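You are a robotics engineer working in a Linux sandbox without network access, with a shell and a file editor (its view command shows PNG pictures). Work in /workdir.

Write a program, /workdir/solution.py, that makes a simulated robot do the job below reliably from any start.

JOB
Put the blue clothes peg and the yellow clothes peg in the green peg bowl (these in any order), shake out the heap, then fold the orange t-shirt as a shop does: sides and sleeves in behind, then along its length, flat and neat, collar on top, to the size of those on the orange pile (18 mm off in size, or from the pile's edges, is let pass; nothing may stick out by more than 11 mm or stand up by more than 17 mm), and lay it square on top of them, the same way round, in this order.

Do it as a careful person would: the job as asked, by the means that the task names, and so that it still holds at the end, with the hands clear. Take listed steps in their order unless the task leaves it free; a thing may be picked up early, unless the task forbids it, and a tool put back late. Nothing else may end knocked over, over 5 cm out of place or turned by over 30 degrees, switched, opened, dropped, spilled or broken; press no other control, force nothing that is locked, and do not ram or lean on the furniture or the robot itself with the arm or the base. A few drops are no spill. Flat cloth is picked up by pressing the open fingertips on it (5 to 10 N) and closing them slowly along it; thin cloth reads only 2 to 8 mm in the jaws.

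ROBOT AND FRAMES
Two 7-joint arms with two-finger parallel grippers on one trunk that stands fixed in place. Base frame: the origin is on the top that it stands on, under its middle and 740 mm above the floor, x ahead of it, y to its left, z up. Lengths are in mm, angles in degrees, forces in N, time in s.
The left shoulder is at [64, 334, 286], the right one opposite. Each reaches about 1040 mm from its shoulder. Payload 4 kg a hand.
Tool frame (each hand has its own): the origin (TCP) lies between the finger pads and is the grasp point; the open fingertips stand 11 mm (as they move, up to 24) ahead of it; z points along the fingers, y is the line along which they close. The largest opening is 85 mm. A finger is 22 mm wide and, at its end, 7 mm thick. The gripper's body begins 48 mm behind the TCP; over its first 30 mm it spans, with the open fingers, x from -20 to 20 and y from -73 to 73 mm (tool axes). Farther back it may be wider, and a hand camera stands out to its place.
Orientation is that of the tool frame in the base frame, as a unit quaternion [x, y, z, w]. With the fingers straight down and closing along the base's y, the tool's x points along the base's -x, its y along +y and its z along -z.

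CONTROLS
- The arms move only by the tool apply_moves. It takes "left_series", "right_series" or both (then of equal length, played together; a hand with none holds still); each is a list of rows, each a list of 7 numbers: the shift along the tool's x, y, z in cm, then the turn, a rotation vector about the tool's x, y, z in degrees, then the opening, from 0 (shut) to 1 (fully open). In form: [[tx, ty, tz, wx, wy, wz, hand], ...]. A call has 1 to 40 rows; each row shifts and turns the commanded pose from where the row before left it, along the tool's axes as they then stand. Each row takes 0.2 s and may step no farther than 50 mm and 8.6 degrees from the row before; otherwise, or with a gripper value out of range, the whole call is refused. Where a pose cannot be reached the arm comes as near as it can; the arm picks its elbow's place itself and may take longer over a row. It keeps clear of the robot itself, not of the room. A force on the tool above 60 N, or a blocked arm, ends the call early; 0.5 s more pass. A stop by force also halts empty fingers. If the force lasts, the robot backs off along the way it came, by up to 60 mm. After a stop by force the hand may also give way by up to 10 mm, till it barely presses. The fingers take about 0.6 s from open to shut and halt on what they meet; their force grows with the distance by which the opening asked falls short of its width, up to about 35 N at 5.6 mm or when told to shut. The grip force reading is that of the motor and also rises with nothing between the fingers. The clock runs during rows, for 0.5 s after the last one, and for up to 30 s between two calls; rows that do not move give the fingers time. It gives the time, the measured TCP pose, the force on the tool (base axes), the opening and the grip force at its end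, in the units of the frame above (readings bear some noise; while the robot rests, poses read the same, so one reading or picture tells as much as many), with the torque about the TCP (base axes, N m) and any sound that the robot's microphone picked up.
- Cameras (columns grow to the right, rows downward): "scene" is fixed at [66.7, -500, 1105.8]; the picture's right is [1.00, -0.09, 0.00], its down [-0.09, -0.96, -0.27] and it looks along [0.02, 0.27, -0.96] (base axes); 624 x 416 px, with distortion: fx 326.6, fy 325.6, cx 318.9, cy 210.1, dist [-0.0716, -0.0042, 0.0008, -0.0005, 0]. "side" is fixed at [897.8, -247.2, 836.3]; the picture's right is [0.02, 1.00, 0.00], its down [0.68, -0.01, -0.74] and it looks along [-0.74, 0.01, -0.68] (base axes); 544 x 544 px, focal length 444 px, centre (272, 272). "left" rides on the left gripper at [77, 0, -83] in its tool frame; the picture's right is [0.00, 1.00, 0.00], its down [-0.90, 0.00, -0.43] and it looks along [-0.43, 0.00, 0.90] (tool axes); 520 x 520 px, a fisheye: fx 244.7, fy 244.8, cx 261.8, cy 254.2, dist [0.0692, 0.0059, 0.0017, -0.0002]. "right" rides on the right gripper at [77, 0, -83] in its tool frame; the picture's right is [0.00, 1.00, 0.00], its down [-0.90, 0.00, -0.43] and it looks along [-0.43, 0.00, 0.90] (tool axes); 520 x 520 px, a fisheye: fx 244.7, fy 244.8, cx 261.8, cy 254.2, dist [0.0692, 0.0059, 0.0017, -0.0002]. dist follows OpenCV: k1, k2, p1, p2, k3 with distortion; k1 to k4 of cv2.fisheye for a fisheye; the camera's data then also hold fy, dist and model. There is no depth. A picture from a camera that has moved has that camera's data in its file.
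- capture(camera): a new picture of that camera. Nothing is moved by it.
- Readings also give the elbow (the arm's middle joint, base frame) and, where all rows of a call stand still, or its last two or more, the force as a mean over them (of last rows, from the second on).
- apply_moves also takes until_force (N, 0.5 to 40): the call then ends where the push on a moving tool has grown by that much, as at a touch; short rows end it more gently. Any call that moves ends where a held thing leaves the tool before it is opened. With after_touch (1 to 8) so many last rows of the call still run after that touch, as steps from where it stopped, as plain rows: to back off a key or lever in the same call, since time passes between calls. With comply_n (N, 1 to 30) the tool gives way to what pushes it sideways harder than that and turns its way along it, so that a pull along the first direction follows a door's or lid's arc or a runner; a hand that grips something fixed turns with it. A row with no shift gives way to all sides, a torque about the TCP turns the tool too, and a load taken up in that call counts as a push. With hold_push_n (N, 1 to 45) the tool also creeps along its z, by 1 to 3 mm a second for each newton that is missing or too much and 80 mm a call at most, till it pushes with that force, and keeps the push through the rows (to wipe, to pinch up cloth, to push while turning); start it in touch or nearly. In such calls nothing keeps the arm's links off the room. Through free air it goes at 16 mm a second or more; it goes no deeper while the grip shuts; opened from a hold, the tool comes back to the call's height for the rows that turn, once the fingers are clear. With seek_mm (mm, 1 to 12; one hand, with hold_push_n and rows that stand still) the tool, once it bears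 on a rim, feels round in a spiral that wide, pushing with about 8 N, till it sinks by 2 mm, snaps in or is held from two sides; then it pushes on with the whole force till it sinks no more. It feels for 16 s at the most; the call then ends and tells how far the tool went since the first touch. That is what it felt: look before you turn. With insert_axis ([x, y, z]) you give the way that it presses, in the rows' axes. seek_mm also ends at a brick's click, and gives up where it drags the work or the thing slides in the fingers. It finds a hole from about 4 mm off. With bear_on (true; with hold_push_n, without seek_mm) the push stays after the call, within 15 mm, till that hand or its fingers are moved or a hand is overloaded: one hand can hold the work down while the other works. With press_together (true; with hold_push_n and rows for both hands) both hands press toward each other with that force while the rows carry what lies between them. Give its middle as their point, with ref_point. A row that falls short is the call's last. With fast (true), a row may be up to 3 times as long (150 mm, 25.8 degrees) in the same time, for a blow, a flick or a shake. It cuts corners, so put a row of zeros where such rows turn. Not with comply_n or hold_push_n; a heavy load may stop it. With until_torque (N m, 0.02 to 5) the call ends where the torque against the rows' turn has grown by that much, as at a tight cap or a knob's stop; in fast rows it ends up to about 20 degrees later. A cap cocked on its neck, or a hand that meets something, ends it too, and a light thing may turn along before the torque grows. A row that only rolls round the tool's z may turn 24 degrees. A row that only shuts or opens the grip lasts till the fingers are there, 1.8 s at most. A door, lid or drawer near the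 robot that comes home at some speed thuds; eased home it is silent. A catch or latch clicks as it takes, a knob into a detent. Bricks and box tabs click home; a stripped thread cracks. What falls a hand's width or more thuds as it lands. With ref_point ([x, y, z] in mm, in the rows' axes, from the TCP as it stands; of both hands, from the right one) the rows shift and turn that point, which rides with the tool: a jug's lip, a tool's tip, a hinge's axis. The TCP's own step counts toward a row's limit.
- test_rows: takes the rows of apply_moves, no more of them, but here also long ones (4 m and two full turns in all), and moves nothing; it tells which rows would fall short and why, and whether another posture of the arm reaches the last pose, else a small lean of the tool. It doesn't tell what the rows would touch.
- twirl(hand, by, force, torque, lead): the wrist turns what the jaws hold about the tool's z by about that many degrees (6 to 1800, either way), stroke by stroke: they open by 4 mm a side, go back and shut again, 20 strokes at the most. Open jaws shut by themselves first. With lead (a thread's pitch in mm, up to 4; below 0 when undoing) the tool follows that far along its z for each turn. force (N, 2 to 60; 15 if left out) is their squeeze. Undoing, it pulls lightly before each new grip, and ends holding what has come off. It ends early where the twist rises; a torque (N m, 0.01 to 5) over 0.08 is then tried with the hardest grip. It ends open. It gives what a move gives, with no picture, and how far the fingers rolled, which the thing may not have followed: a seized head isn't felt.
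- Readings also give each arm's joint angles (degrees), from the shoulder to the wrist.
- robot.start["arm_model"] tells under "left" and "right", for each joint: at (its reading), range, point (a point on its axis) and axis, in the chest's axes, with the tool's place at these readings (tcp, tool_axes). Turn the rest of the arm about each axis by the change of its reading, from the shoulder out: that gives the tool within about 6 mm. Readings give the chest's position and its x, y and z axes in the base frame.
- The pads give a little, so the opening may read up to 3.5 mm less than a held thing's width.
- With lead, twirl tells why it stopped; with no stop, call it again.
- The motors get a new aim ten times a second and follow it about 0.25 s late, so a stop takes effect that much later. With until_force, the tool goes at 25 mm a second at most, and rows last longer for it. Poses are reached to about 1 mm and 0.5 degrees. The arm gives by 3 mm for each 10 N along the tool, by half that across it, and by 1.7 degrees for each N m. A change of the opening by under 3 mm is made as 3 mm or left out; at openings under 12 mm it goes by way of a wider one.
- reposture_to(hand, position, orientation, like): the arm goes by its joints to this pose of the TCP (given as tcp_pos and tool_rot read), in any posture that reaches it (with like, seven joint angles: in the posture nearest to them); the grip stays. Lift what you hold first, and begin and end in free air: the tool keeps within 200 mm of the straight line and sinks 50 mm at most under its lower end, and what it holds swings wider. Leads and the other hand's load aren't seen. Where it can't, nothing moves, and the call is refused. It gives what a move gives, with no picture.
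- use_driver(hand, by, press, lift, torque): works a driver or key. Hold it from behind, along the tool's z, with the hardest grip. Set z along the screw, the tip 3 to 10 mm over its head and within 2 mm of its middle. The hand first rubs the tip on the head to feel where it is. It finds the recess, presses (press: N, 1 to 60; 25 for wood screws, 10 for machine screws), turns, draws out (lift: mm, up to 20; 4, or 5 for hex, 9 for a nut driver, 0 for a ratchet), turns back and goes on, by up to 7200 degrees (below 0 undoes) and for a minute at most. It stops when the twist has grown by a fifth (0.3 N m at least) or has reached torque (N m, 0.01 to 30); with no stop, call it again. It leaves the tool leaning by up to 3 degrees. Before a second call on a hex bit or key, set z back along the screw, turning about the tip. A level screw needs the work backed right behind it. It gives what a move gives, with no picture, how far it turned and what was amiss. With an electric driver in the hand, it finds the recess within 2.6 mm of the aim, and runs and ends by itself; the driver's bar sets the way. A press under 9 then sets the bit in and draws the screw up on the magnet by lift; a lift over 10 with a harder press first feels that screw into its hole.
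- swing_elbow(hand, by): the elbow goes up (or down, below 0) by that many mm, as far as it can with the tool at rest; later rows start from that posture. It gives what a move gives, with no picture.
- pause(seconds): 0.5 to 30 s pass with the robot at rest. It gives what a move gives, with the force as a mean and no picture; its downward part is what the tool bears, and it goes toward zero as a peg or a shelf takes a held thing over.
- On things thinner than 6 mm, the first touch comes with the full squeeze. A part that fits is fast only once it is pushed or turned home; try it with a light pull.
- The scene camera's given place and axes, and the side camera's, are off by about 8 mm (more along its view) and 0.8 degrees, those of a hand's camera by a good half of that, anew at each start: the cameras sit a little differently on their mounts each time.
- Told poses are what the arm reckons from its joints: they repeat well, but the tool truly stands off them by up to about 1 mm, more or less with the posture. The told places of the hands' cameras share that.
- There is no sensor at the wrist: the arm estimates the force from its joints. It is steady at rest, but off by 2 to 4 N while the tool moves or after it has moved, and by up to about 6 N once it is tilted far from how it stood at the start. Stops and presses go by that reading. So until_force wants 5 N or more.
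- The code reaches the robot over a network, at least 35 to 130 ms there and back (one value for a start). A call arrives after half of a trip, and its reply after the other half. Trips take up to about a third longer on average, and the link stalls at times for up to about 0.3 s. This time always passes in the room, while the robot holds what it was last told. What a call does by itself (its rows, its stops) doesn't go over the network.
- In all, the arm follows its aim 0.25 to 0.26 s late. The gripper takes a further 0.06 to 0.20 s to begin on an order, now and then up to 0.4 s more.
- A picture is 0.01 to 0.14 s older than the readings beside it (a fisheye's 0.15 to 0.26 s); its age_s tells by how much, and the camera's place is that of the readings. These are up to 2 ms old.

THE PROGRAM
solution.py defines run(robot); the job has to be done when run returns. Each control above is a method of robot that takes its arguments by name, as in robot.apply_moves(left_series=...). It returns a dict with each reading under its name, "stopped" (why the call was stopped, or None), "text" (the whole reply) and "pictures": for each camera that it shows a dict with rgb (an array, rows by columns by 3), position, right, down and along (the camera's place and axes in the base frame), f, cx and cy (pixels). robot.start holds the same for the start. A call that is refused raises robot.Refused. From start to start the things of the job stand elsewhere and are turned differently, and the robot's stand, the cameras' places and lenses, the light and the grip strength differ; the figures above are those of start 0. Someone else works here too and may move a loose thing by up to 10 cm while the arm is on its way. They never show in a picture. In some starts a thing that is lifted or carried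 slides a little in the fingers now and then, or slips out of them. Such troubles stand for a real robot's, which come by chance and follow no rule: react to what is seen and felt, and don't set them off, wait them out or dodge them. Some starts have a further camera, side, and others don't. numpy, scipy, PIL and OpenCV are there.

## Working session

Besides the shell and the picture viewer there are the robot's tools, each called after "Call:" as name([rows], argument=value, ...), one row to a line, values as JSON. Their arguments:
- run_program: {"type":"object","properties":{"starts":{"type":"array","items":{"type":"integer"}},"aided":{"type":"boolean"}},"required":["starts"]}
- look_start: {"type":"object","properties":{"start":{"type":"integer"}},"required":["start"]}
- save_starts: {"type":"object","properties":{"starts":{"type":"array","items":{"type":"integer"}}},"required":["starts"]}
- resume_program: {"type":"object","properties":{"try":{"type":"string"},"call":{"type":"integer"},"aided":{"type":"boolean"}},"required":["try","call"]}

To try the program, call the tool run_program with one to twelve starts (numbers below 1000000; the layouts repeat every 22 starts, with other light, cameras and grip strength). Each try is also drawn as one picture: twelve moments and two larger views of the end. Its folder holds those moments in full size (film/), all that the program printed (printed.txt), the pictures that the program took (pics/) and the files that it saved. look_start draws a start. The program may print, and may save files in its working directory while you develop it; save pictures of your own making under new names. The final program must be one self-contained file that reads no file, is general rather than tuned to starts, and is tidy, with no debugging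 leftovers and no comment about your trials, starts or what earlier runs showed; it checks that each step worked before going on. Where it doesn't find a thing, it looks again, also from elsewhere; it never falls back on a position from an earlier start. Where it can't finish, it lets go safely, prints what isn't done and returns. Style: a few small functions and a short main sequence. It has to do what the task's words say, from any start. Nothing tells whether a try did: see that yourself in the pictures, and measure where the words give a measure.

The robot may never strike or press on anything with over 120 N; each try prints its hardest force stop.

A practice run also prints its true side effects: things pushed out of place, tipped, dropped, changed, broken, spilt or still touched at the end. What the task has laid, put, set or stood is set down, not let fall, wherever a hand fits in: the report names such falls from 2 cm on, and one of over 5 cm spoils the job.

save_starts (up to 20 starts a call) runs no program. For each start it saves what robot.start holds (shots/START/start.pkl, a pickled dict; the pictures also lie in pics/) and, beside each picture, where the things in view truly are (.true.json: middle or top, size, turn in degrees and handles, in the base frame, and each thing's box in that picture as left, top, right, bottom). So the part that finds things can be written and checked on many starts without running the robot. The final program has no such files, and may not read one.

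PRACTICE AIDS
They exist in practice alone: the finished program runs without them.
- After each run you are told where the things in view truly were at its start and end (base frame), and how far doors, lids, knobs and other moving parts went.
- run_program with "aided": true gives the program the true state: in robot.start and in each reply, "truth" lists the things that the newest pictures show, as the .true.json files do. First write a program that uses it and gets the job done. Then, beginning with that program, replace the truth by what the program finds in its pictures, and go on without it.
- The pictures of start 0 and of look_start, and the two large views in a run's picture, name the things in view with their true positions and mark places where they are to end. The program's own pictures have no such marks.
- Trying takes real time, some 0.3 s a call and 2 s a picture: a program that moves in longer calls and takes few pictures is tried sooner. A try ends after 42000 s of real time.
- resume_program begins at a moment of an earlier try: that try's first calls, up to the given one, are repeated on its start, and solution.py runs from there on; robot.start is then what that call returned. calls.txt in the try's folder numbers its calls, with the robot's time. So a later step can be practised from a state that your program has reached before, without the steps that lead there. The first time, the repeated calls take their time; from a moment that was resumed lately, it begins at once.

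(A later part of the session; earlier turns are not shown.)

Call:
run_program(starts=[190,234,432,454,418,419], aided=true)

```text
start 190: the program ran to its end; ended at 218 s after 127 calls; force stops 0; side effects: none; picture: runs/088_start190/film.png
truly, at the start (base frame, mm): blue clothes peg middle [244.0, 76.0, 20.0], turned -144.0 degrees; green peg bowl middle [142.0, 63.0, 32.0], turned 93.0 degrees; yellow clothes peg middle [322.0, 72.0, 20.0], turned 105.0 degrees; orange t-shirt middle [35.0, -627.0, 35.0], its own corners (two of the hem, then the upper outer ends) [[114.0, -616.0, 2.0], [44.0, -650.0, 1.0], [-2.0, -533.0, 1.0], [109.0, -686.0, 3.0]], the middle of its top edge [-67.0, -596.0, 2.0], 18% lying open; folded orange t-shirt middle [237.0, -125.0, 43.0], turned 94.0 degrees; folded orange t-shirt middle [232.0, -131.0, 22.0], turned 91.0 degrees; shirt board middle [228.0, -58.0, 6.0], turned 93.0 degrees
truly, at the end (base frame, mm): blue clothes peg middle [147.0, 63.0, 27.0], turned -85.0 degrees; green peg bowl middle [157.0, 64.0, 32.0], turned 92.0 degrees; yellow clothes peg middle [168.0, 64.0, 27.0], turned 95.0 degrees; orange t-shirt middle [35.0, -627.0, 35.0], its own corners (two of the hem, then the upper outer ends) [[114.0, -616.0, 2.0], [44.0, -650.0, 1.0], [-2.0, -533.0, 1.0], [109.0, -686.0, 3.0]], the middle of its top edge [-67.0, -596.0, 2.0], 18% lying open; folded orange t-shirt middle [254.0, -123.0, 43.0], turned 94.0 degrees; folded orange t-shirt middle [249.0, -129.0, 22.0], turned 92.0 degrees; shirt board middle [245.0, -56.0, 6.0], turned 93.0 degrees

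start 234: the program ran to its end; ended at 204 s after 127 calls; force stops 0; side effects: none; picture: runs/088_start234/film.png
truly, at the start (base frame, mm): blue clothes peg middle [244.0, 76.0, 20.0], turned -144.0 degrees; green peg bowl middle [142.0, 63.0, 32.0], turned 93.0 degrees; yellow clothes peg middle [322.0, 72.0, 20.0], turned 105.0 degrees; orange t-shirt middle [35.0, -627.0, 35.0], its own corners (two of the hem, then the upper outer ends) [[114.0, -616.0, 2.0], [44.0, -650.0, 1.0], [-2.0, -533.0, 1.0], [109.0, -686.0, 3.0]], the middle of its top edge [-67.0, -596.0, 2.0], 18% lying open; folded orange t-shirt middle [237.0, -124.0, 43.0], turned 94.0 degrees; folded orange t-shirt middle [232.0, -131.0, 22.0], turned 91.0 degrees; shirt board middle [228.0, -58.0, 6.0], turned 93.0 degrees
truly, at the end (base frame, mm): blue clothes peg middle [141.0, 59.0, 28.0], turned -86.0 degrees; green peg bowl middle [156.0, 61.0, 32.0], turned 93.0 degrees; yellow clothes peg middle [166.0, 62.0, 27.0], turned 97.0 degrees; orange t-shirt middle [35.0, -627.0, 35.0], its own corners (two of the hem, then the upper outer ends) [[114.0, -616.0, 2.0], [44.0, -650.0, 1.0], [-2.0, -533.0, 1.0], [109.0, -686.0, 3.0]], the middle of its top edge [-67.0, -596.0, 2.0], 18% lying open; folded orange t-shirt middle [253.0, -125.0, 43.0], turned 95.0 degrees; folded orange t-shirt middle [248.0, -131.0, 22.0], turned 92.0 degrees; shirt board middle [244.0, -58.0, 6.0], turned 93.0 degrees

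start 432: the program ran to its end; ended at 206 s after 126 calls; force stops 0; side effects: none; picture: runs/088_start432/film.png
truly, at the start (base frame, mm): blue clothes peg middle [244.0, 76.0, 20.0], turned -144.0 degrees; green peg bowl middle [142.0, 63.0, 32.0], turned 93.0 degrees; yellow clothes peg middle [322.0, 72.0, 20.0], turned 105.0 degrees; orange t-shirt middle [35.0, -627.0, 35.0], its own corners (two of the hem, then the upper outer ends) [[114.0, -616.0, 2.0], [44.0, -650.0, 1.0], [-2.0, -533.0, 1.0], [109.0, -686.0, 3.0]], the middle of its top edge [-67.0, -596.0, 2.0], 18% lying open; folded orange t-shirt middle [237.0, -124.0, 43.0], turned 94.0 degrees; folded orange t-shirt middle [232.0, -131.0, 22.0], turned 91.0 degrees; shirt board middle [228.0, -58.0, 6.0], turned 93.0 degrees
truly, at the end (base frame, mm): blue clothes peg middle [146.0, 61.0, 27.0], turned -86.0 degrees; green peg bowl middle [156.0, 61.0, 32.0], turned 92.0 degrees; yellow clothes peg middle [166.0, 62.0, 27.0], turned 96.0 degrees; orange t-shirt middle [35.0, -627.0, 35.0], its own corners (two of the hem, then the upper outer ends) [[114.0, -616.0, 2.0], [44.0, -650.0, 1.0], [-2.0, -533.0, 1.0], [109.0, -686.0, 3.0]], the middle of its top edge [-67.0, -596.0, 2.0], 18% lying open; folded orange t-shirt middle [254.0, -126.0, 43.0], turned 94.0 degrees; folded orange t-shirt middle [248.0, -132.0, 22.0], turned 92.0 degrees; shirt board middle [245.0, -59.0, 6.0], turned 93.0 degrees

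start 454: the program ran to its end; ended at 216 s after 126 calls; force stops 0; side effects: none; picture: runs/088_start454/film.png
truly, at the start (base frame, mm): blue clothes peg middle [244.0, 76.0, 20.0], turned -144.0 degrees; green peg bowl middle [142.0, 63.0, 32.0], turned 93.0 degrees; yellow clothes peg middle [322.0, 72.0, 20.0], turned 105.0 degrees; orange t-shirt middle [35.0, -627.0, 35.0], its own corners (two of the hem, then the upper outer ends) [[114.0, -616.0, 2.0], [44.0, -650.0, 1.0], [-2.0, -533.0, 1.0], [109.0, -686.0, 3.0]], the middle of its top edge [-67.0, -596.0, 2.0], 18% lying open; folded orange t-shirt middle [237.0, -125.0, 43.0], turned 94.0 degrees; folded orange t-shirt middle [232.0, -131.0, 22.0], turned 91.0 degrees; shirt board middle [228.0, -58.0, 6.0], turned 93.0 degrees
truly, at the end (base frame, mm): blue clothes peg middle [142.0, 63.0, 28.0], turned -88.0 degrees; green peg bowl middle [154.0, 63.0, 32.0], turned 91.0 degrees; yellow clothes peg middle [164.0, 64.0, 27.0], turned 95.0 degrees; orange t-shirt middle [35.0, -627.0, 35.0], its own corners (two of the hem, then the upper outer ends) [[114.0, -616.0, 2.0], [44.0, -650.0, 1.0], [-2.0, -533.0, 1.0], [109.0, -686.0, 3.0]], the middle of its top edge [-67.0, -596.0, 2.0], 18% lying open; folded orange t-shirt middle [252.0, -123.0, 43.0], turned 94.0 degrees; folded orange t-shirt middle [247.0, -130.0, 22.0], turned 92.0 degrees; shirt board middle [244.0, -56.0, 6.0], turned 93.0 degrees

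start 418: the program ran to its end; ended at 204 s after 123 calls; force stops 0; side effects: none; picture: runs/088_start418/film.png
truly, at the start (base frame, mm): blue clothes peg middle [331.0, 47.0, 20.0], turned 81.0 degrees; green peg bowl middle [211.0, 41.0, 32.0], turned 93.0 degrees; yellow clothes peg middle [391.0, 51.0, 20.0], turned 105.0 degrees; orange t-shirt middle [16.0, -687.0, 35.0], its own corners (two of the hem, then the upper outer ends) [[95.0, -693.0, 2.0], [18.0, -711.0, 2.0], [0.0, -587.0, 1.0], [75.0, -760.0, 3.0]], the middle of its top edge [-77.0, -634.0, 2.0], 18% lying open; folded orange t-shirt middle [307.0, -146.0, 43.0], turned 94.0 degrees; shirt board middle [298.0, -80.0, 6.0], turned 93.0 degrees; folded orange t-shirt middle [302.0, -153.0, 22.0], turned 92.0 degrees
truly, at the end (base frame, mm): blue clothes peg middle [201.0, 40.0, 28.0], turned 90.0 degrees; green peg bowl middle [214.0, 40.0, 32.0], turned 93.0 degrees; yellow clothes peg middle [225.0, 41.0, 28.0], turned 97.0 degrees; orange t-shirt middle [16.0, -687.0, 35.0], its own corners (two of the hem, then the upper outer ends) [[95.0, -693.0, 2.0], [18.0, -711.0, 2.0], [0.0, -587.0, 1.0], [75.0, -760.0, 3.0]], the middle of its top edge [-77.0, -634.0, 2.0], 18% lying open; folded orange t-shirt middle [312.0, -148.0, 43.0], turned 95.0 degrees; folded orange t-shirt middle [307.0, -155.0, 22.0], turned 92.0 degrees; shirt board middle [302.0, -81.0, 6.0], turned 93.0 degrees

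start 419: the program ran to its end; ended at 217 s after 128 calls; force stops 0; side effects: none; picture: runs/088_start419/film.png
truly, at the start (base frame, mm): blue clothes peg middle [301.0, 111.0, 20.0], turned 87.0 degrees; green peg bowl middle [183.0, 93.0, 32.0], turned 99.0 degrees; yellow clothes peg middle [361.0, 120.0, 20.0], turned 111.0 degrees; orange t-shirt middle [154.0, -597.0, 35.0], its own corners (two of the hem, then the upper outer ends) [[229.0, -625.0, 2.0], [150.0, -621.0, 2.0], [166.0, -497.0, 1.0], [190.0, -684.0, 3.0]], the middle of its top edge [79.0, -521.0, 2.0], 18% lying open; folded orange t-shirt middle [296.0, -85.0, 43.0], turned 100.0 degrees; folded orange t-shirt middle [291.0, -92.0, 22.0], turned 97.0 degrees; shirt board middle [280.0, -19.0, 6.0], turned 99.0 degrees
truly, at the end (base frame, mm): blue clothes peg middle [184.0, 94.0, 28.0], turned 92.0 degrees; green peg bowl middle [198.0, 94.0, 32.0], turned 98.0 degrees; yellow clothes peg middle [209.0, 95.0, 28.0], turned 93.0 degrees; orange t-shirt middle [154.0, -597.0, 35.0], its own corners (two of the hem, then the upper outer ends) [[229.0, -625.0, 2.0], [150.0, -621.0, 2.0], [166.0, -497.0, 1.0], [190.0, -684.0, 3.0]], the middle of its top edge [79.0, -521.0, 2.0], 18% lying open; folded orange t-shirt middle [314.0, -82.0, 43.0], turned 100.0 degrees; folded orange t-shirt middle [309.0, -89.0, 22.0], turned 98.0 degrees; shirt board middle [298.0, -17.0, 6.0], turned 99.0 degrees
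```

```bash
cd /workdir && cat src/*.py > solution.py && python3 -m py_compile solution.py && wc -l solution.py && sed -n 1,520p solution.py
```

```text
1364 solution.py
from collections import namedtuple
from contextlib import suppress

import cv2
import numpy as np
from scipy import ndimage, optimize
from scipy.spatial.transform import Rotation

HANDS = ("left", "right")
OTHER = {"left": "right", "right": "left"}
SIDE = {"left": 1, "right": -1}
UP = np.array([0.0, 0.0, 1.0])
JAWS = 85.0
CAMERA = 77.0
WRIST = 310.0
ELBOW = 38.0


class Setback(Exception):
    """A step did not work out."""


class OutOfReach(Setback):
    """The arms cannot take a planned way; they have not begun it."""


# ---------------------------------------------------------------- geometry

def vec(*parts):
    return np.array(parts, float)


def unit(v):
    return np.asarray(v, float) / np.linalg.norm(v)


def at(point, z):
    return vec(point[0], point[1], z)


def heading(v):
    return np.degrees(np.arctan2(v[1], v[0]))


def wrapped(angle):
    return (angle + 180) % 360 - 180


def toward(angle):
    return vec(np.cos(np.radians(angle)), np.sin(np.radians(angle)), 0)


def turn(axis, angle):
    return Rotation.from_rotvec(unit(axis) * np.radians(angle)).as_matrix()


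def aim(azimuth, elevation, roll=0.0):
    """Tool axes with the fingers pointing this way; without roll the camera is on top."""
    level = np.column_stack([UP, vec(0, -1, 0), vec(1, 0, 0)])
    return turn(UP, azimuth) @ turn(vec(0, -1, 0), elevation) @ level @ turn(UP, roll)


def tip_reach(opening):
    """How far the fingertips stand ahead of the TCP."""
    return np.interp(opening, [0, 25, 38, 51, 68, 85], [24.4, 24.1, 23.1, 21.2, 17.4, 11.4])


# ---------------------------------------------------------------- arms

Step = namedtuple("Step", "pos rot opening rows", defaults=(None, None, None, 1))


def touching(point, height, rot, opening=0.0, rows=1):
    """The step that brings the fingertips over a point."""
    return Step(at(point, height) - rot[:, 2] * tip_reach(opening), rot, opening, rows)


def filled(way, start):
    """The way with all that its steps leave out taken from the step before."""
    steps = [start]
    for step in way:
        steps.append(Step(*[old if new is None else new for old, new in zip(steps[-1], step)]))
    return steps[1:]


def sampled(way, parts=8):
    """Positions and axes at even parts of each leg of a way."""
    share = np.arange(1, parts + 1)[:, None] / parts
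    pos, rot = [way[0].pos[None]], [way[0].rot[None]]
    for a, b in zip(way, way[1:]):
        pos.append(a.pos + share * (b.pos - a.pos))
        rot.append(a.rot @ Rotation.from_rotvec(share * Rotation.from_matrix(a.rot.T @ b.rot).as_rotvec()).as_matrix())
    return np.concatenate(pos), np.concatenate(rot)


class Chain:
    """Kinematics of one arm, for many postures at once."""

    HAND_BALLS = np.array([[0, 0, -240], [0, 0, -170], [0, 0, -110], [0, 40, -65], [0, -40, -65],
                           [77, 0, -88], [55, 25, -165], [55, -25, -165], [0, 0, 0]], float)
    RADII = np.array([48, 48, 48, 48, 44, 42, 42, 42, 42, 44, 42, 24, 24, 34, 24, 24, 24], float)
    BERTH = np.pad(np.full((9, 9), 34.0), (0, 8))

    def __init__(self, model, chest):
        self.rest = np.radians(model["at"])
        self.low, self.high = np.radians(model["range"]).T
        self.points = np.array(model["point"]) + chest
        self.axes = np.array([unit(a) for a in model["axis"]])
        self.tcp = np.array(model["tcp"]) + chest
        self.tool = Rotation.from_matrix(np.array(model["tool_axes"]).T).as_matrix()
        self.cross = np.array([np.cross(np.eye(3), a) for a in self.axes])
        self.foot = at(self.points[0], 0)
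        self.elbow_room = 0.0

    def place(self, q):
        """TCP, tool axes, joint points and joint axes."""
        change = (q - self.rest)[..., None, None]
        turns = np.eye(3) + np.sin(change) * self.cross + (1 - np.cos(change)) * (self.cross @ self.cross)
        rot, shift = np.eye(3)[None], np.zeros((len(q), 3))
        points, axes = np.empty((2, len(q), 7, 3))
        for i in range(7):
            points[:, i], axes[:, i] = rot @ self.points[i] + shift, rot @ self.axes[i]
            rot = rot @ turns[:, i]
            shift = points[:, i] - rot @ self.points[i]
        return rot @ self.tcp + shift, rot @ self.tool, points, axes

    def solve(self, q, pos, rot, rounds):
        """Least joint motion to a pose, as the arm itself does it, and what is left over in mm."""
        for _ in range(rounds):
            tcp, tool, points, axes = self.place(q)
            miss = np.hstack([(pos - tcp) / 300, Rotation.from_matrix(rot @ tool.swapaxes(1, 2)).as_rotvec()])
            jac = np.concatenate([np.cross(axes, tcp[:, None] - points) / 300, axes], 2)
            step = (jac @ np.linalg.solve(jac.swapaxes(1, 2) @ jac + 5e-4 * np.eye(6), miss[..., None]))[..., 0]
            step /= np.maximum(1, 2 * np.abs(step).max(1, keepdims=True))
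            q = np.clip(q + step, self.low, self.high)
        return q, 300 * np.linalg.norm(miss, axis=1)

    def balls(self, q):
        """Middles of the balls that cover the arm."""
        tcp, tool, points, _ = self.place(q)
        share = np.arange(1, 5)[:, None] / 4
        links = [points[:, a, None] + share * (points[:, b, None] - points[:, a, None]) for a, b in ((1, 3), (3, 5))]
        return np.concatenate(links + [tcp[:, None] + self.HAND_BALLS @ tool.swapaxes(1, 2)], 1)

    def strain(self, tip, fingers):
        """How far the arm is from ease with the fingertips here, for each of these directions of the fingers."""
        wrist = tip - fingers * (WRIST + 20) - self.points[1]
        span, out = np.linalg.norm(wrist, axis=1), np.linalg.norm(wrist[:, :2], axis=1)
        upper, fore = np.linalg.norm(self.points[[3, 5]] - self.points[[1, 3]], axis=1)
        slope = np.arctan2(wrist[:, 2], out) - np.arccos(np.clip((span ** 2 + fore ** 2 - upper ** 2) / (2 * span * fore), -1, 1))
        forearm = np.c_[wrist[:, :2] * (np.cos(slope) / out)[:, None], np.sin(slope)]
        bend = np.degrees(np.arccos((forearm * fingers).sum(1).clip(-1, 1)))
        back = fore * np.cos(slope) - out - self.elbow_room
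        return (np.maximum([span - 695, 275 - span, 220 - out, 3 * (bend - 98), back], 0) ** 2).sum(0)

    def eased(self, step):
        """The step with the tool leant about its tip as far as the arm needs it; low down the jaws stay nearly level."""
        tip = step.pos + step.rot[:, 2] * tip_reach(step.opening)
        leans, awry = np.mgrid[-60:61:4, -60:61:4, :1].reshape(3, -1).T, 0
        if tip[2] < 80:
            level, awry = np.mgrid[-30:31, -4:5:4].reshape(2, -1)
            leans = np.outer(level, step.rot[:, 1]) + np.outer(awry, np.cross(UP, step.rot[:, 1]))
        turns = Rotation.from_rotvec(np.radians(leans))
        costs = (leans ** 2).sum(1) / 4 + 45 * awry ** 2 + self.strain(tip, turns.apply(step.rot[:, 2]))
        lean = turns[costs.argmin()].as_matrix()
        return step._replace(pos=tip + lean @ (step.pos - tip), rot=lean @ step.rot)

    def postures(self, pos, rot):
        """Postures with the elbow up that reach a pose."""
        bearing = np.radians(heading(pos - WRIST * rot[:, 2] - self.foot)) * self.axes[0, 2]
        seeds = [[bearing + swing, 0.6, swing * 1.2, 1.6, twist, bend, roll]
                 for swing in (-0.7, -0.35, 0, 0.35, 0.7) for twist, bend in ((0, 0.9), (0, -0.9)) for roll in (-2, 0, 2)]
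        q, miss = self.solve(np.array(seeds), pos, rot, 16)
        return q[miss < 1]


Plan = namedtuple("Plan", "merit room way posture track")


class Rig:
    """Both arms: readings, planning of postures and moves."""

    def __init__(self, robot):
        self.robot, self.state = robot, robot.start
        chest = vec(*robot.start["chest position"])
        self.chain = {h: Chain(robot.start["arm_model"][h], chest) for h in HANDS}
        self.asked = {h: self.opening(h) for h in HANDS}
        self.posts = {"mast": (vec(0, 0), 25, 2000), "mast foot": (vec(30, 0), 45, 110),
                      "room behind the left shoulder": (vec(-20, 700), 260, 2000)}
        self.walls = []

    def mind_wall(self, point, normal):
        self.walls = [(point + ELBOW * normal, normal)]
        for chain in self.chain.values():
            chain.elbow_room = (chain.foot - point) @ normal - 155

    def pos(self, hand):
        return vec(*self.state[hand + "_tcp_pos"])

    def rot(self, hand):
        return Rotation.from_quat(self.state[hand + "_tool_rot"]).as_matrix()

    def opening(self, hand):
        return self.state[hand + "_opening"]

    def force(self, hand):
        return vec(*self.state[hand + "_contact_force"])

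    def joints(self, hand):
        return np.radians([self.state[hand + "_joint angles"]])

    def here(self, hand):
        return Step(self.pos(hand), self.rot(hand), self.asked[hand])

    def tip(self, hand):
        return self.pos(hand) + self.rot(hand)[:, 2] * tip_reach(self.opening(hand))

    def holds(self, hand):
        return self.asked[hand] < 12 and self.opening(hand) > self.asked[hand] + 0.6

    def wait(self, seconds):
        self.state = self.robot.pause(seconds=seconds)

    def move(self, ways, pace=48.0, **options):
        """Plays the hands' ways together, leg by leg, at `pace` mm a row at most."""
        count = max(len(way) for way in ways.values())
        ways = {h: filled([Step()] + way + [Step()] * (count - len(way)), self.here(h)) for h, way in ways.items()}
        series = {h: [] for h in ways}
        for i in range(count):
            legs = {h: (w[i], w[i + 1], Rotation.from_matrix(w[i].rot.T @ w[i + 1].rot).as_rotvec()) for h, w in ways.items()}
            rows = int(np.ceil(max(max(np.linalg.norm(b.pos - a.pos) / pace, b.rows,
                                       np.degrees(np.linalg.norm(spin)) / max(8.4, pace / 5.9)) for a, b, spin in legs.values())))
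            for h, (a, b, spin) in legs.items():
                for k in range(rows):
                    axes = a.rot @ Rotation.from_rotvec(spin * k / rows).as_matrix()
                    opening = np.clip((a.opening + (b.opening - a.opening) * (k + 1) / rows) / JAWS, 0, 1)
                    series[h].append(np.r_[(b.pos - a.pos) @ axes / rows / 10, np.degrees(spin) / rows, opening].tolist())
        for first in range(0, len(series[h]), 40):
            part = {h: rows[first:first + 40] for h, rows in series.items()}
            fast = {"fast": True} if pace > 50 else {}
            self.state = self.robot.apply_moves(**{h + "_series": rows for h, rows in part.items()}, **options, **fast)
            self.asked.update({h: rows[-1][6] * JAWS for h, rows in part.items()})
            if self.state["stopped"]:
                return False
        return all(np.linalg.norm(self.pos(h) - way[-1].pos) < max(15, way[-1].pos[2] / 12) for h, way in ways.items())

    def go(self, ways, pace=48.0):
        if not self.move(ways, pace):
            raise Setback(self.state["stopped"] or "a move fell short")

    def room(self, hand, q, others):
        """How well postures keep off joint limits and obstacles: below 0 they do not, 1 is ample."""
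        chain = self.chain[hand]
        balls = chain.balls(q)
        gaps = [balls[..., 2] + np.where(np.arange(len(Chain.RADII)) < 16, 12, 99)]
        for centre, radius, height in [*self.posts.values(), (self.chain[OTHER[hand]].foot[:2], 55, 335)]:
            gaps.append(np.hypot(np.maximum(np.linalg.norm(balls[..., :2] - centre, axis=2) - radius, 0),
                                 np.maximum(balls[..., 2] - height, 0)))
        own = np.hypot(np.linalg.norm(balls[..., :2] - chain.foot[:2], axis=2), np.maximum(balls[..., 2] - 286, 0)) - 52
        gaps.append(np.where(np.arange(len(Chain.RADII)) > 5, own, 999))
        gaps += [(balls - point) @ normal for point, normal in self.walls]
        if others is not None:
            gaps.append((np.linalg.norm(balls[:, :, None] - others, axis=3) - Chain.RADII - Chain.BERTH).min(2))
        clear = (np.min(gaps, 0) - Chain.RADII).min(1)
        slack = np.degrees(np.minimum(q - chain.low, chain.high - q)) / vec(25, 15, 25, 8, 25, 12, 20)
        return np.minimum((clear - 10) / 40, slack.min(1) - 0.1), balls

    def trace(self, hand, q, ways, others=None):
        """Follows one way for each posture: the least room on it, the last postures and the balls all along."""
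        cache = {id(way): way for way in ways}
        cache = {key: sampled(way) for key, way in cache.items()}
        pos, rot = (np.stack([cache[id(way)][k] for way in ways], 1) for k in (0, 1))
        least, track = np.ones(len(q)), []
        for k in range(len(pos)):
            q, miss = self.chain[hand].solve(q, pos[k], rot[k], 3)
            room, balls = self.room(hand, q, None if others is None else others[min(k, len(others) - 1)])
            least = np.minimum(least, np.where(miss > 6, -miss / 20, room))
            track.append(balls)
        return least, q, np.stack(track, 1)

    def raise_elbow(self, hand):
        with suppress(self.robot.Refused):
            self.state = self.robot.swing_elbow(hand=hand, by=150)

    def mind_elbows(self, ways):
        """Raises an elbow that has drifted, where the arm gets through these ways better for it."""
        ways = {h: [self.here(h)] + way for h, way in ways.items()}
        tracks = {h: self.trace(h, self.joints(h), [way])[2][0] for h, way in ways.items()}
        for hand, way in ways.items():
            q = np.r_[self.joints(hand), self.chain[hand].postures(way[0].pos, way[0].rot)]
            raised = np.argmin(4 * np.abs(q[:, 2]) + np.abs(q - q[0])[:, 4:].max(1))
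            now, then = self.trace(hand, q[[0, raised]], [way, way], tracks.get(OTHER[hand]))[0]
            if now < min(0, then - 0.3):
                self.raise_elbow(hand)

    def standing(self, hand):
        return self.chain[hand].balls(self.joints(hand))

    def body(self, camera):
        """Balls (x, y, z, radius) that cover what this camera may see of the robot."""
        balls = [vec(0, 0, 50, 85)]
        for hand in HANDS:
            balls += [vec(*self.chain[hand].foot[:2], z, 58) for z in range(20, 320, 55)]
            if hand != camera:
                balls += [*np.c_[self.standing(hand)[0], 1.6 * Chain.RADII], vec(*self.pos(hand), 35 + self.opening(hand) / 2)]
        return np.array(balls)

    def plan(self, hand, ways, others=None):
        """The best of several ways (earlier ones are preferred) and the posture to begin it in."""
        ways = [[self.chain[hand].eased(step) for step in filled(way, self.here(hand))] for way in ways]
        starts = [self.chain[hand].postures(way[0].pos, way[0].rot) for way in ways]
        which = np.concatenate([np.full(len(q), i) for i, q in enumerate(starts)]).astype(int)
        if not len(which):
            return Plan(-99, -99, ways[0], None, None)
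        starts = np.concatenate(starts)
        room, ends, track = self.trace(hand, starts, [ways[i] for i in which], others)
        awkward = (np.abs(starts[:, 2]) + np.abs(ends[:, 2])) / 8 + np.abs(starts - self.joints(hand)).max(1) / 12
        merit = room + 2 * np.minimum(room, 0.25) - awkward - 0.4 * which / len(ways)
        best = merit.argmax()
        return Plan(merit[best], room[best], ways[which[best]], starts[best], track[best])

    def enter(self, hand, plan, others=None, detour=True):
        """Brings the hand to the first pose of a plan, straight if that leaves it room; returns the track ahead of it."""
        first = plan.way[0]
        room, q, _ = self.trace(hand, self.joints(hand), [[self.here(hand), first]], self.standing(OTHER[hand]))
        rest = self.trace(hand, q, [plan.way], others)[0]
        if min(room[0], rest[0]) < min(plan.room - 0.03, 0.6) or np.abs(q - plan.posture)[0, :3].max() > 0.6:
            try:
                self.state = self.robot.reposture_to(hand=hand, position=first.pos.tolist(), like=np.degrees(plan.posture).tolist(),
                                                     orientation=Rotation.from_matrix(first.rot).as_quat().tolist())
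            except self.robot.Refused:
                if room[0] < -0.1 and detour:
                    self.raise_elbow(hand)
                    self.stand_aside(hand)
                    return self.enter(hand, plan, others, detour=False)
                if room[0] < -0.1:
                    raise Setback(f"the {hand} arm finds no way")
        self.go({hand: [first]})
        return self.trace(hand, self.joints(hand), [plan.way])[2][0]

    def begin(self, plans):
        """Goes to the beginnings of these plans and returns the rest of their ways."""
        if min(plan.room for plan in plans.values()) < -0.12:
            raise OutOfReach("a place is out of reach")
        free = {h: self.room(h, plan.posture[None], self.standing(OTHER[h]))[0][0] for h, plan in plans.items()}
        order = sorted(plans, key=free.get, reverse=True)
        if len(plans) > 1 and free[order[0]] < min(0.3, plans[order[0]].room - 0.05):
            self.stand_aside(order[1])
        tracks = {hand: plan.track for hand, plan in plans.items()}
        for hand in order:
            tracks[hand] = self.enter(hand, plans[hand], tracks.get(OTHER[hand]))
        return {hand: plan.way[1:] for hand, plan in plans.items()}

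    def aside(self, hand):
        """A plan that takes this hand out of the other's way."""
        return self.plan(hand, [[Step(at(self.chain[hand].foot + 320 * toward(15 * SIDE[hand]), 400), aim(15 * SIDE[hand], -90))]])

    def stand_aside(self, hand):
        self.enter(hand, self.aside(hand), detour=False)

    def one(self, ways, hands=HANDS):
        """Begins the best of these ways with the hand that suits it; returns that hand and the rest of the way."""
        plans = {h: self.plan(h, ways, self.aside(OTHER[h]).track) for h in hands}
        hand = max(plans, key=lambda h: plans[h].merit)
        plan = plans[hand]
        if self.trace(hand, plan.posture[None], [plan.way], self.standing(OTHER[hand]))[0][0] < plan.room - 0.01:
            self.stand_aside(OTHER[hand])
        return hand, self.begin({hand: plan})[hand]

    def pair(self, choices):
        """Plans for both hands, to be played together, from the ways that each has to choose from."""
        plans = {"left": self.plan("left", choices["left"])}
        for hand in ("right", "left", "right"):
            plans[hand] = self.plan(hand, choices[hand], plans[OTHER[hand]].track)
            if not -0.7 < plans[hand].room < 0.7:
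                break
        return plans

    def both(self, options):
        """Begins the first of these pairs of choices that leaves ample room, else the best one."""
        best = None
        for rank, choices in enumerate(options):
            plans = self.pair(choices)
            merit = min(plan.merit for plan in plans.values()) - 0.03 * rank
            if best is None or merit > best[0]:
                best = merit, plans
            if merit > 0.7:
                break
        return self.begin(best[1])


def first_in_reach(begin, variants):
    """Begins the first of these variants that the arms can reach."""
    for variant in variants[:-1]:
        with suppress(OutOfReach):
            return begin(variant)
    return begin(variants[-1])


def open_hands(rig, hands):
    for hand in hands:
        above = Step(at(rig.pos(hand), max(rig.pos(hand)[2], 230)), rig.rot(hand), 50)
        rig.move({hand: [Step(opening=max(rig.asked[hand], 30), rows=3), rig.chain[hand].eased(above)]})


def let_go(rig):
    """Lowers what a hand still holds until it is set down; then opens and lifts the hands."""
    for hand in filter(rig.holds, HANDS):
        rig.move({hand: [touching(rig.tip(hand), 2, rig.rot(hand), rig.asked[hand])]}, pace=5, until_force=5)
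    open_hands(rig, HANDS)


# ---------------------------------------------------------------- cameras

CELL = 2.0
GRID = np.stack(np.meshgrid(np.arange(-220, 860, CELL), np.arange(-1000, 760, CELL), indexing="ij"), -1)


def blur(image, size):
    return cv2.GaussianBlur(image.astype(np.float32), (0, 0), size / CELL)


def grown(mask, by):
    """The mask widened by so many mm, or narrowed if that is below 0."""
    if by < 0:
        return ~grown(~mask, -by)
    return cv2.distanceTransform((~mask).astype(np.uint8), cv2.DIST_L2, 5) <= by / CELL


def near(point, radius):
    return np.linalg.norm(GRID - point[:2], axis=2) < radius


def area(mask):
    return mask.sum() * CELL ** 2


def core(mask):
    """The middle of a mask, in which thin strokes hardly count."""
    return np.average(GRID[mask], 0, cv2.distanceTransform(mask.astype(np.uint8), cv2.DIST_L2, 5)[mask] ** 2)


def blobs(mask, least):
    """The connected parts of at least this area, the largest first."""
    labels = ndimage.label(mask)[0]
    sizes = np.bincount(labels.ravel())[1:] * CELL ** 2
    return [labels == i + 1 for i in np.argsort(-sizes)[:8] if sizes[i] >= least]


class View:
    """A picture (a hand's without its fingers), to be seen from straight above on the cells of GRID."""

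    def __init__(self, picture, camera, mounts, body):
        self.picture, self.camera, self.mounts, self.body = picture, camera, mounts, body
        self.rgb = picture["rgb"][:int(picture["cy"]) + 22 if camera in HANDS else None].astype(np.float32)
        self.wood = self.wood_tint()

    def pose(self, error=None):
        """The camera's place and axes, with the error of its mount taken out."""
        error = self.mounts[self.camera] if error is None else error
        axes = np.array([self.picture[name] for name in ("right", "down", "along")])
        return self.picture["position"] + error[:3] @ axes, Rotation.from_rotvec(np.radians(error[3:])).as_matrix() @ axes

    def pixels(self, points):
        lens = self.picture
        origin, axes = self.pose()
        x, y, z = np.moveaxis(((points - origin) @ axes.T).astype(np.float32), -1, 0)
        k, spread = [float(v) for v in lens.get("dist", [0] * 5)], np.hypot(x, y) + 1e-6
        angle = np.arctan2(spread, z)
        if lens.get("model") == "fisheye":
            scale = angle * np.polyval(k[::-1] + [1], angle ** 2) / spread
        else:
            scale = np.polyval([k[4], k[1], k[0], 1], np.tan(np.minimum(angle, 1)) ** 2) / np.maximum(z, 1)
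        return [np.where(angle < 1.02, centre + focal * scale * offset, -9).astype(np.float32)
                for centre, focal, offset in ((lens["cx"], lens["f"], x), (lens["cy"], lens.get("fy", lens["f"]), y))]

    def hidden(self, points):
        """Which points lie behind the robot's own body."""
        rays, balls = points - self.picture["position"], self.body[:, :3] - self.picture["position"]
        along = rays @ balls.T / np.linalg.norm(rays, axis=2, keepdims=True)
        return (along > np.sqrt(np.maximum((balls ** 2).sum(1) - self.body[:, 3] ** 2, 0))).any(2)

    def top(self, height):
        """Log colours on the plane at this height, and which cells are in sight."""
        points = np.dstack([GRID, np.full(GRID.shape[:2], height)])
        column, row = self.pixels(points)
        inside = (column > 0) & (column < self.rgb.shape[1] - 1) & (row > 0) & (row < len(self.rgb) - 1)
        hidden = self.hidden(points[2::4, 2::4]).repeat(4, 0).repeat(4, 1)
        return np.log(cv2.remap(self.rgb, column, row, cv2.INTER_LINEAR) + 4), inside & ~hidden

    def wood_tint(self):
        """The table's tint in this picture: the commonest pale one before the robot, or else what the cloth's implies."""
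        colour, seen = self.top(0)
        tints = -np.diff(colour[seen & (np.abs(GRID - (200, -150)) < (200, 600)).all(2)])
        counts = ndimage.gaussian_filter(np.histogram2d(*tints.T, bins=200, range=[(-1, 1)] * 2)[0], (3, 5))
        score = (counts + 0.8 * np.roll(counts, (-37, -13), (0, 1)))[:128]
        peak = vec(*np.unravel_index(score.argmax(), score.shape)) / 100 - 1
        alike = (np.abs(tints - peak) < (0.11, 0.25)).all(1)
        return np.median(tints[alike], 0) if alike.any() else peak

    def tints(self, height):
        """Redness (across the range of the wood's own tints), yellowness and log colours; NaN out of sight."""
        colour, seen = self.top(height)
        colour[~seen] = np.nan
        red, yellow = np.moveaxis(-np.diff(colour) - self.wood, 2, 0)
        return red - 0.42 * yellow, yellow, colour


def grain(view):
    """The pattern of the bare table, and where it is seen."""
    red, yellow, _ = view.tints(0)
    red, yellow = blur(np.nan_to_num(red, nan=1), 4), blur(np.nan_to_num(yellow), 3)
    return yellow, (np.abs(red) < 0.07) & (np.abs(yellow) < 0.2)


def matches(first, second, half=18, slack=14):
    """Pairs of places at which two patterns show the same patch."""
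    free = grown(first[1] & second[1], -CELL * (half + 10))
    pairs, wide = [], half + slack
    for i, j in np.argwhere(free[wide:-wide:half, wide:-wide:half]) * half + wide:
```

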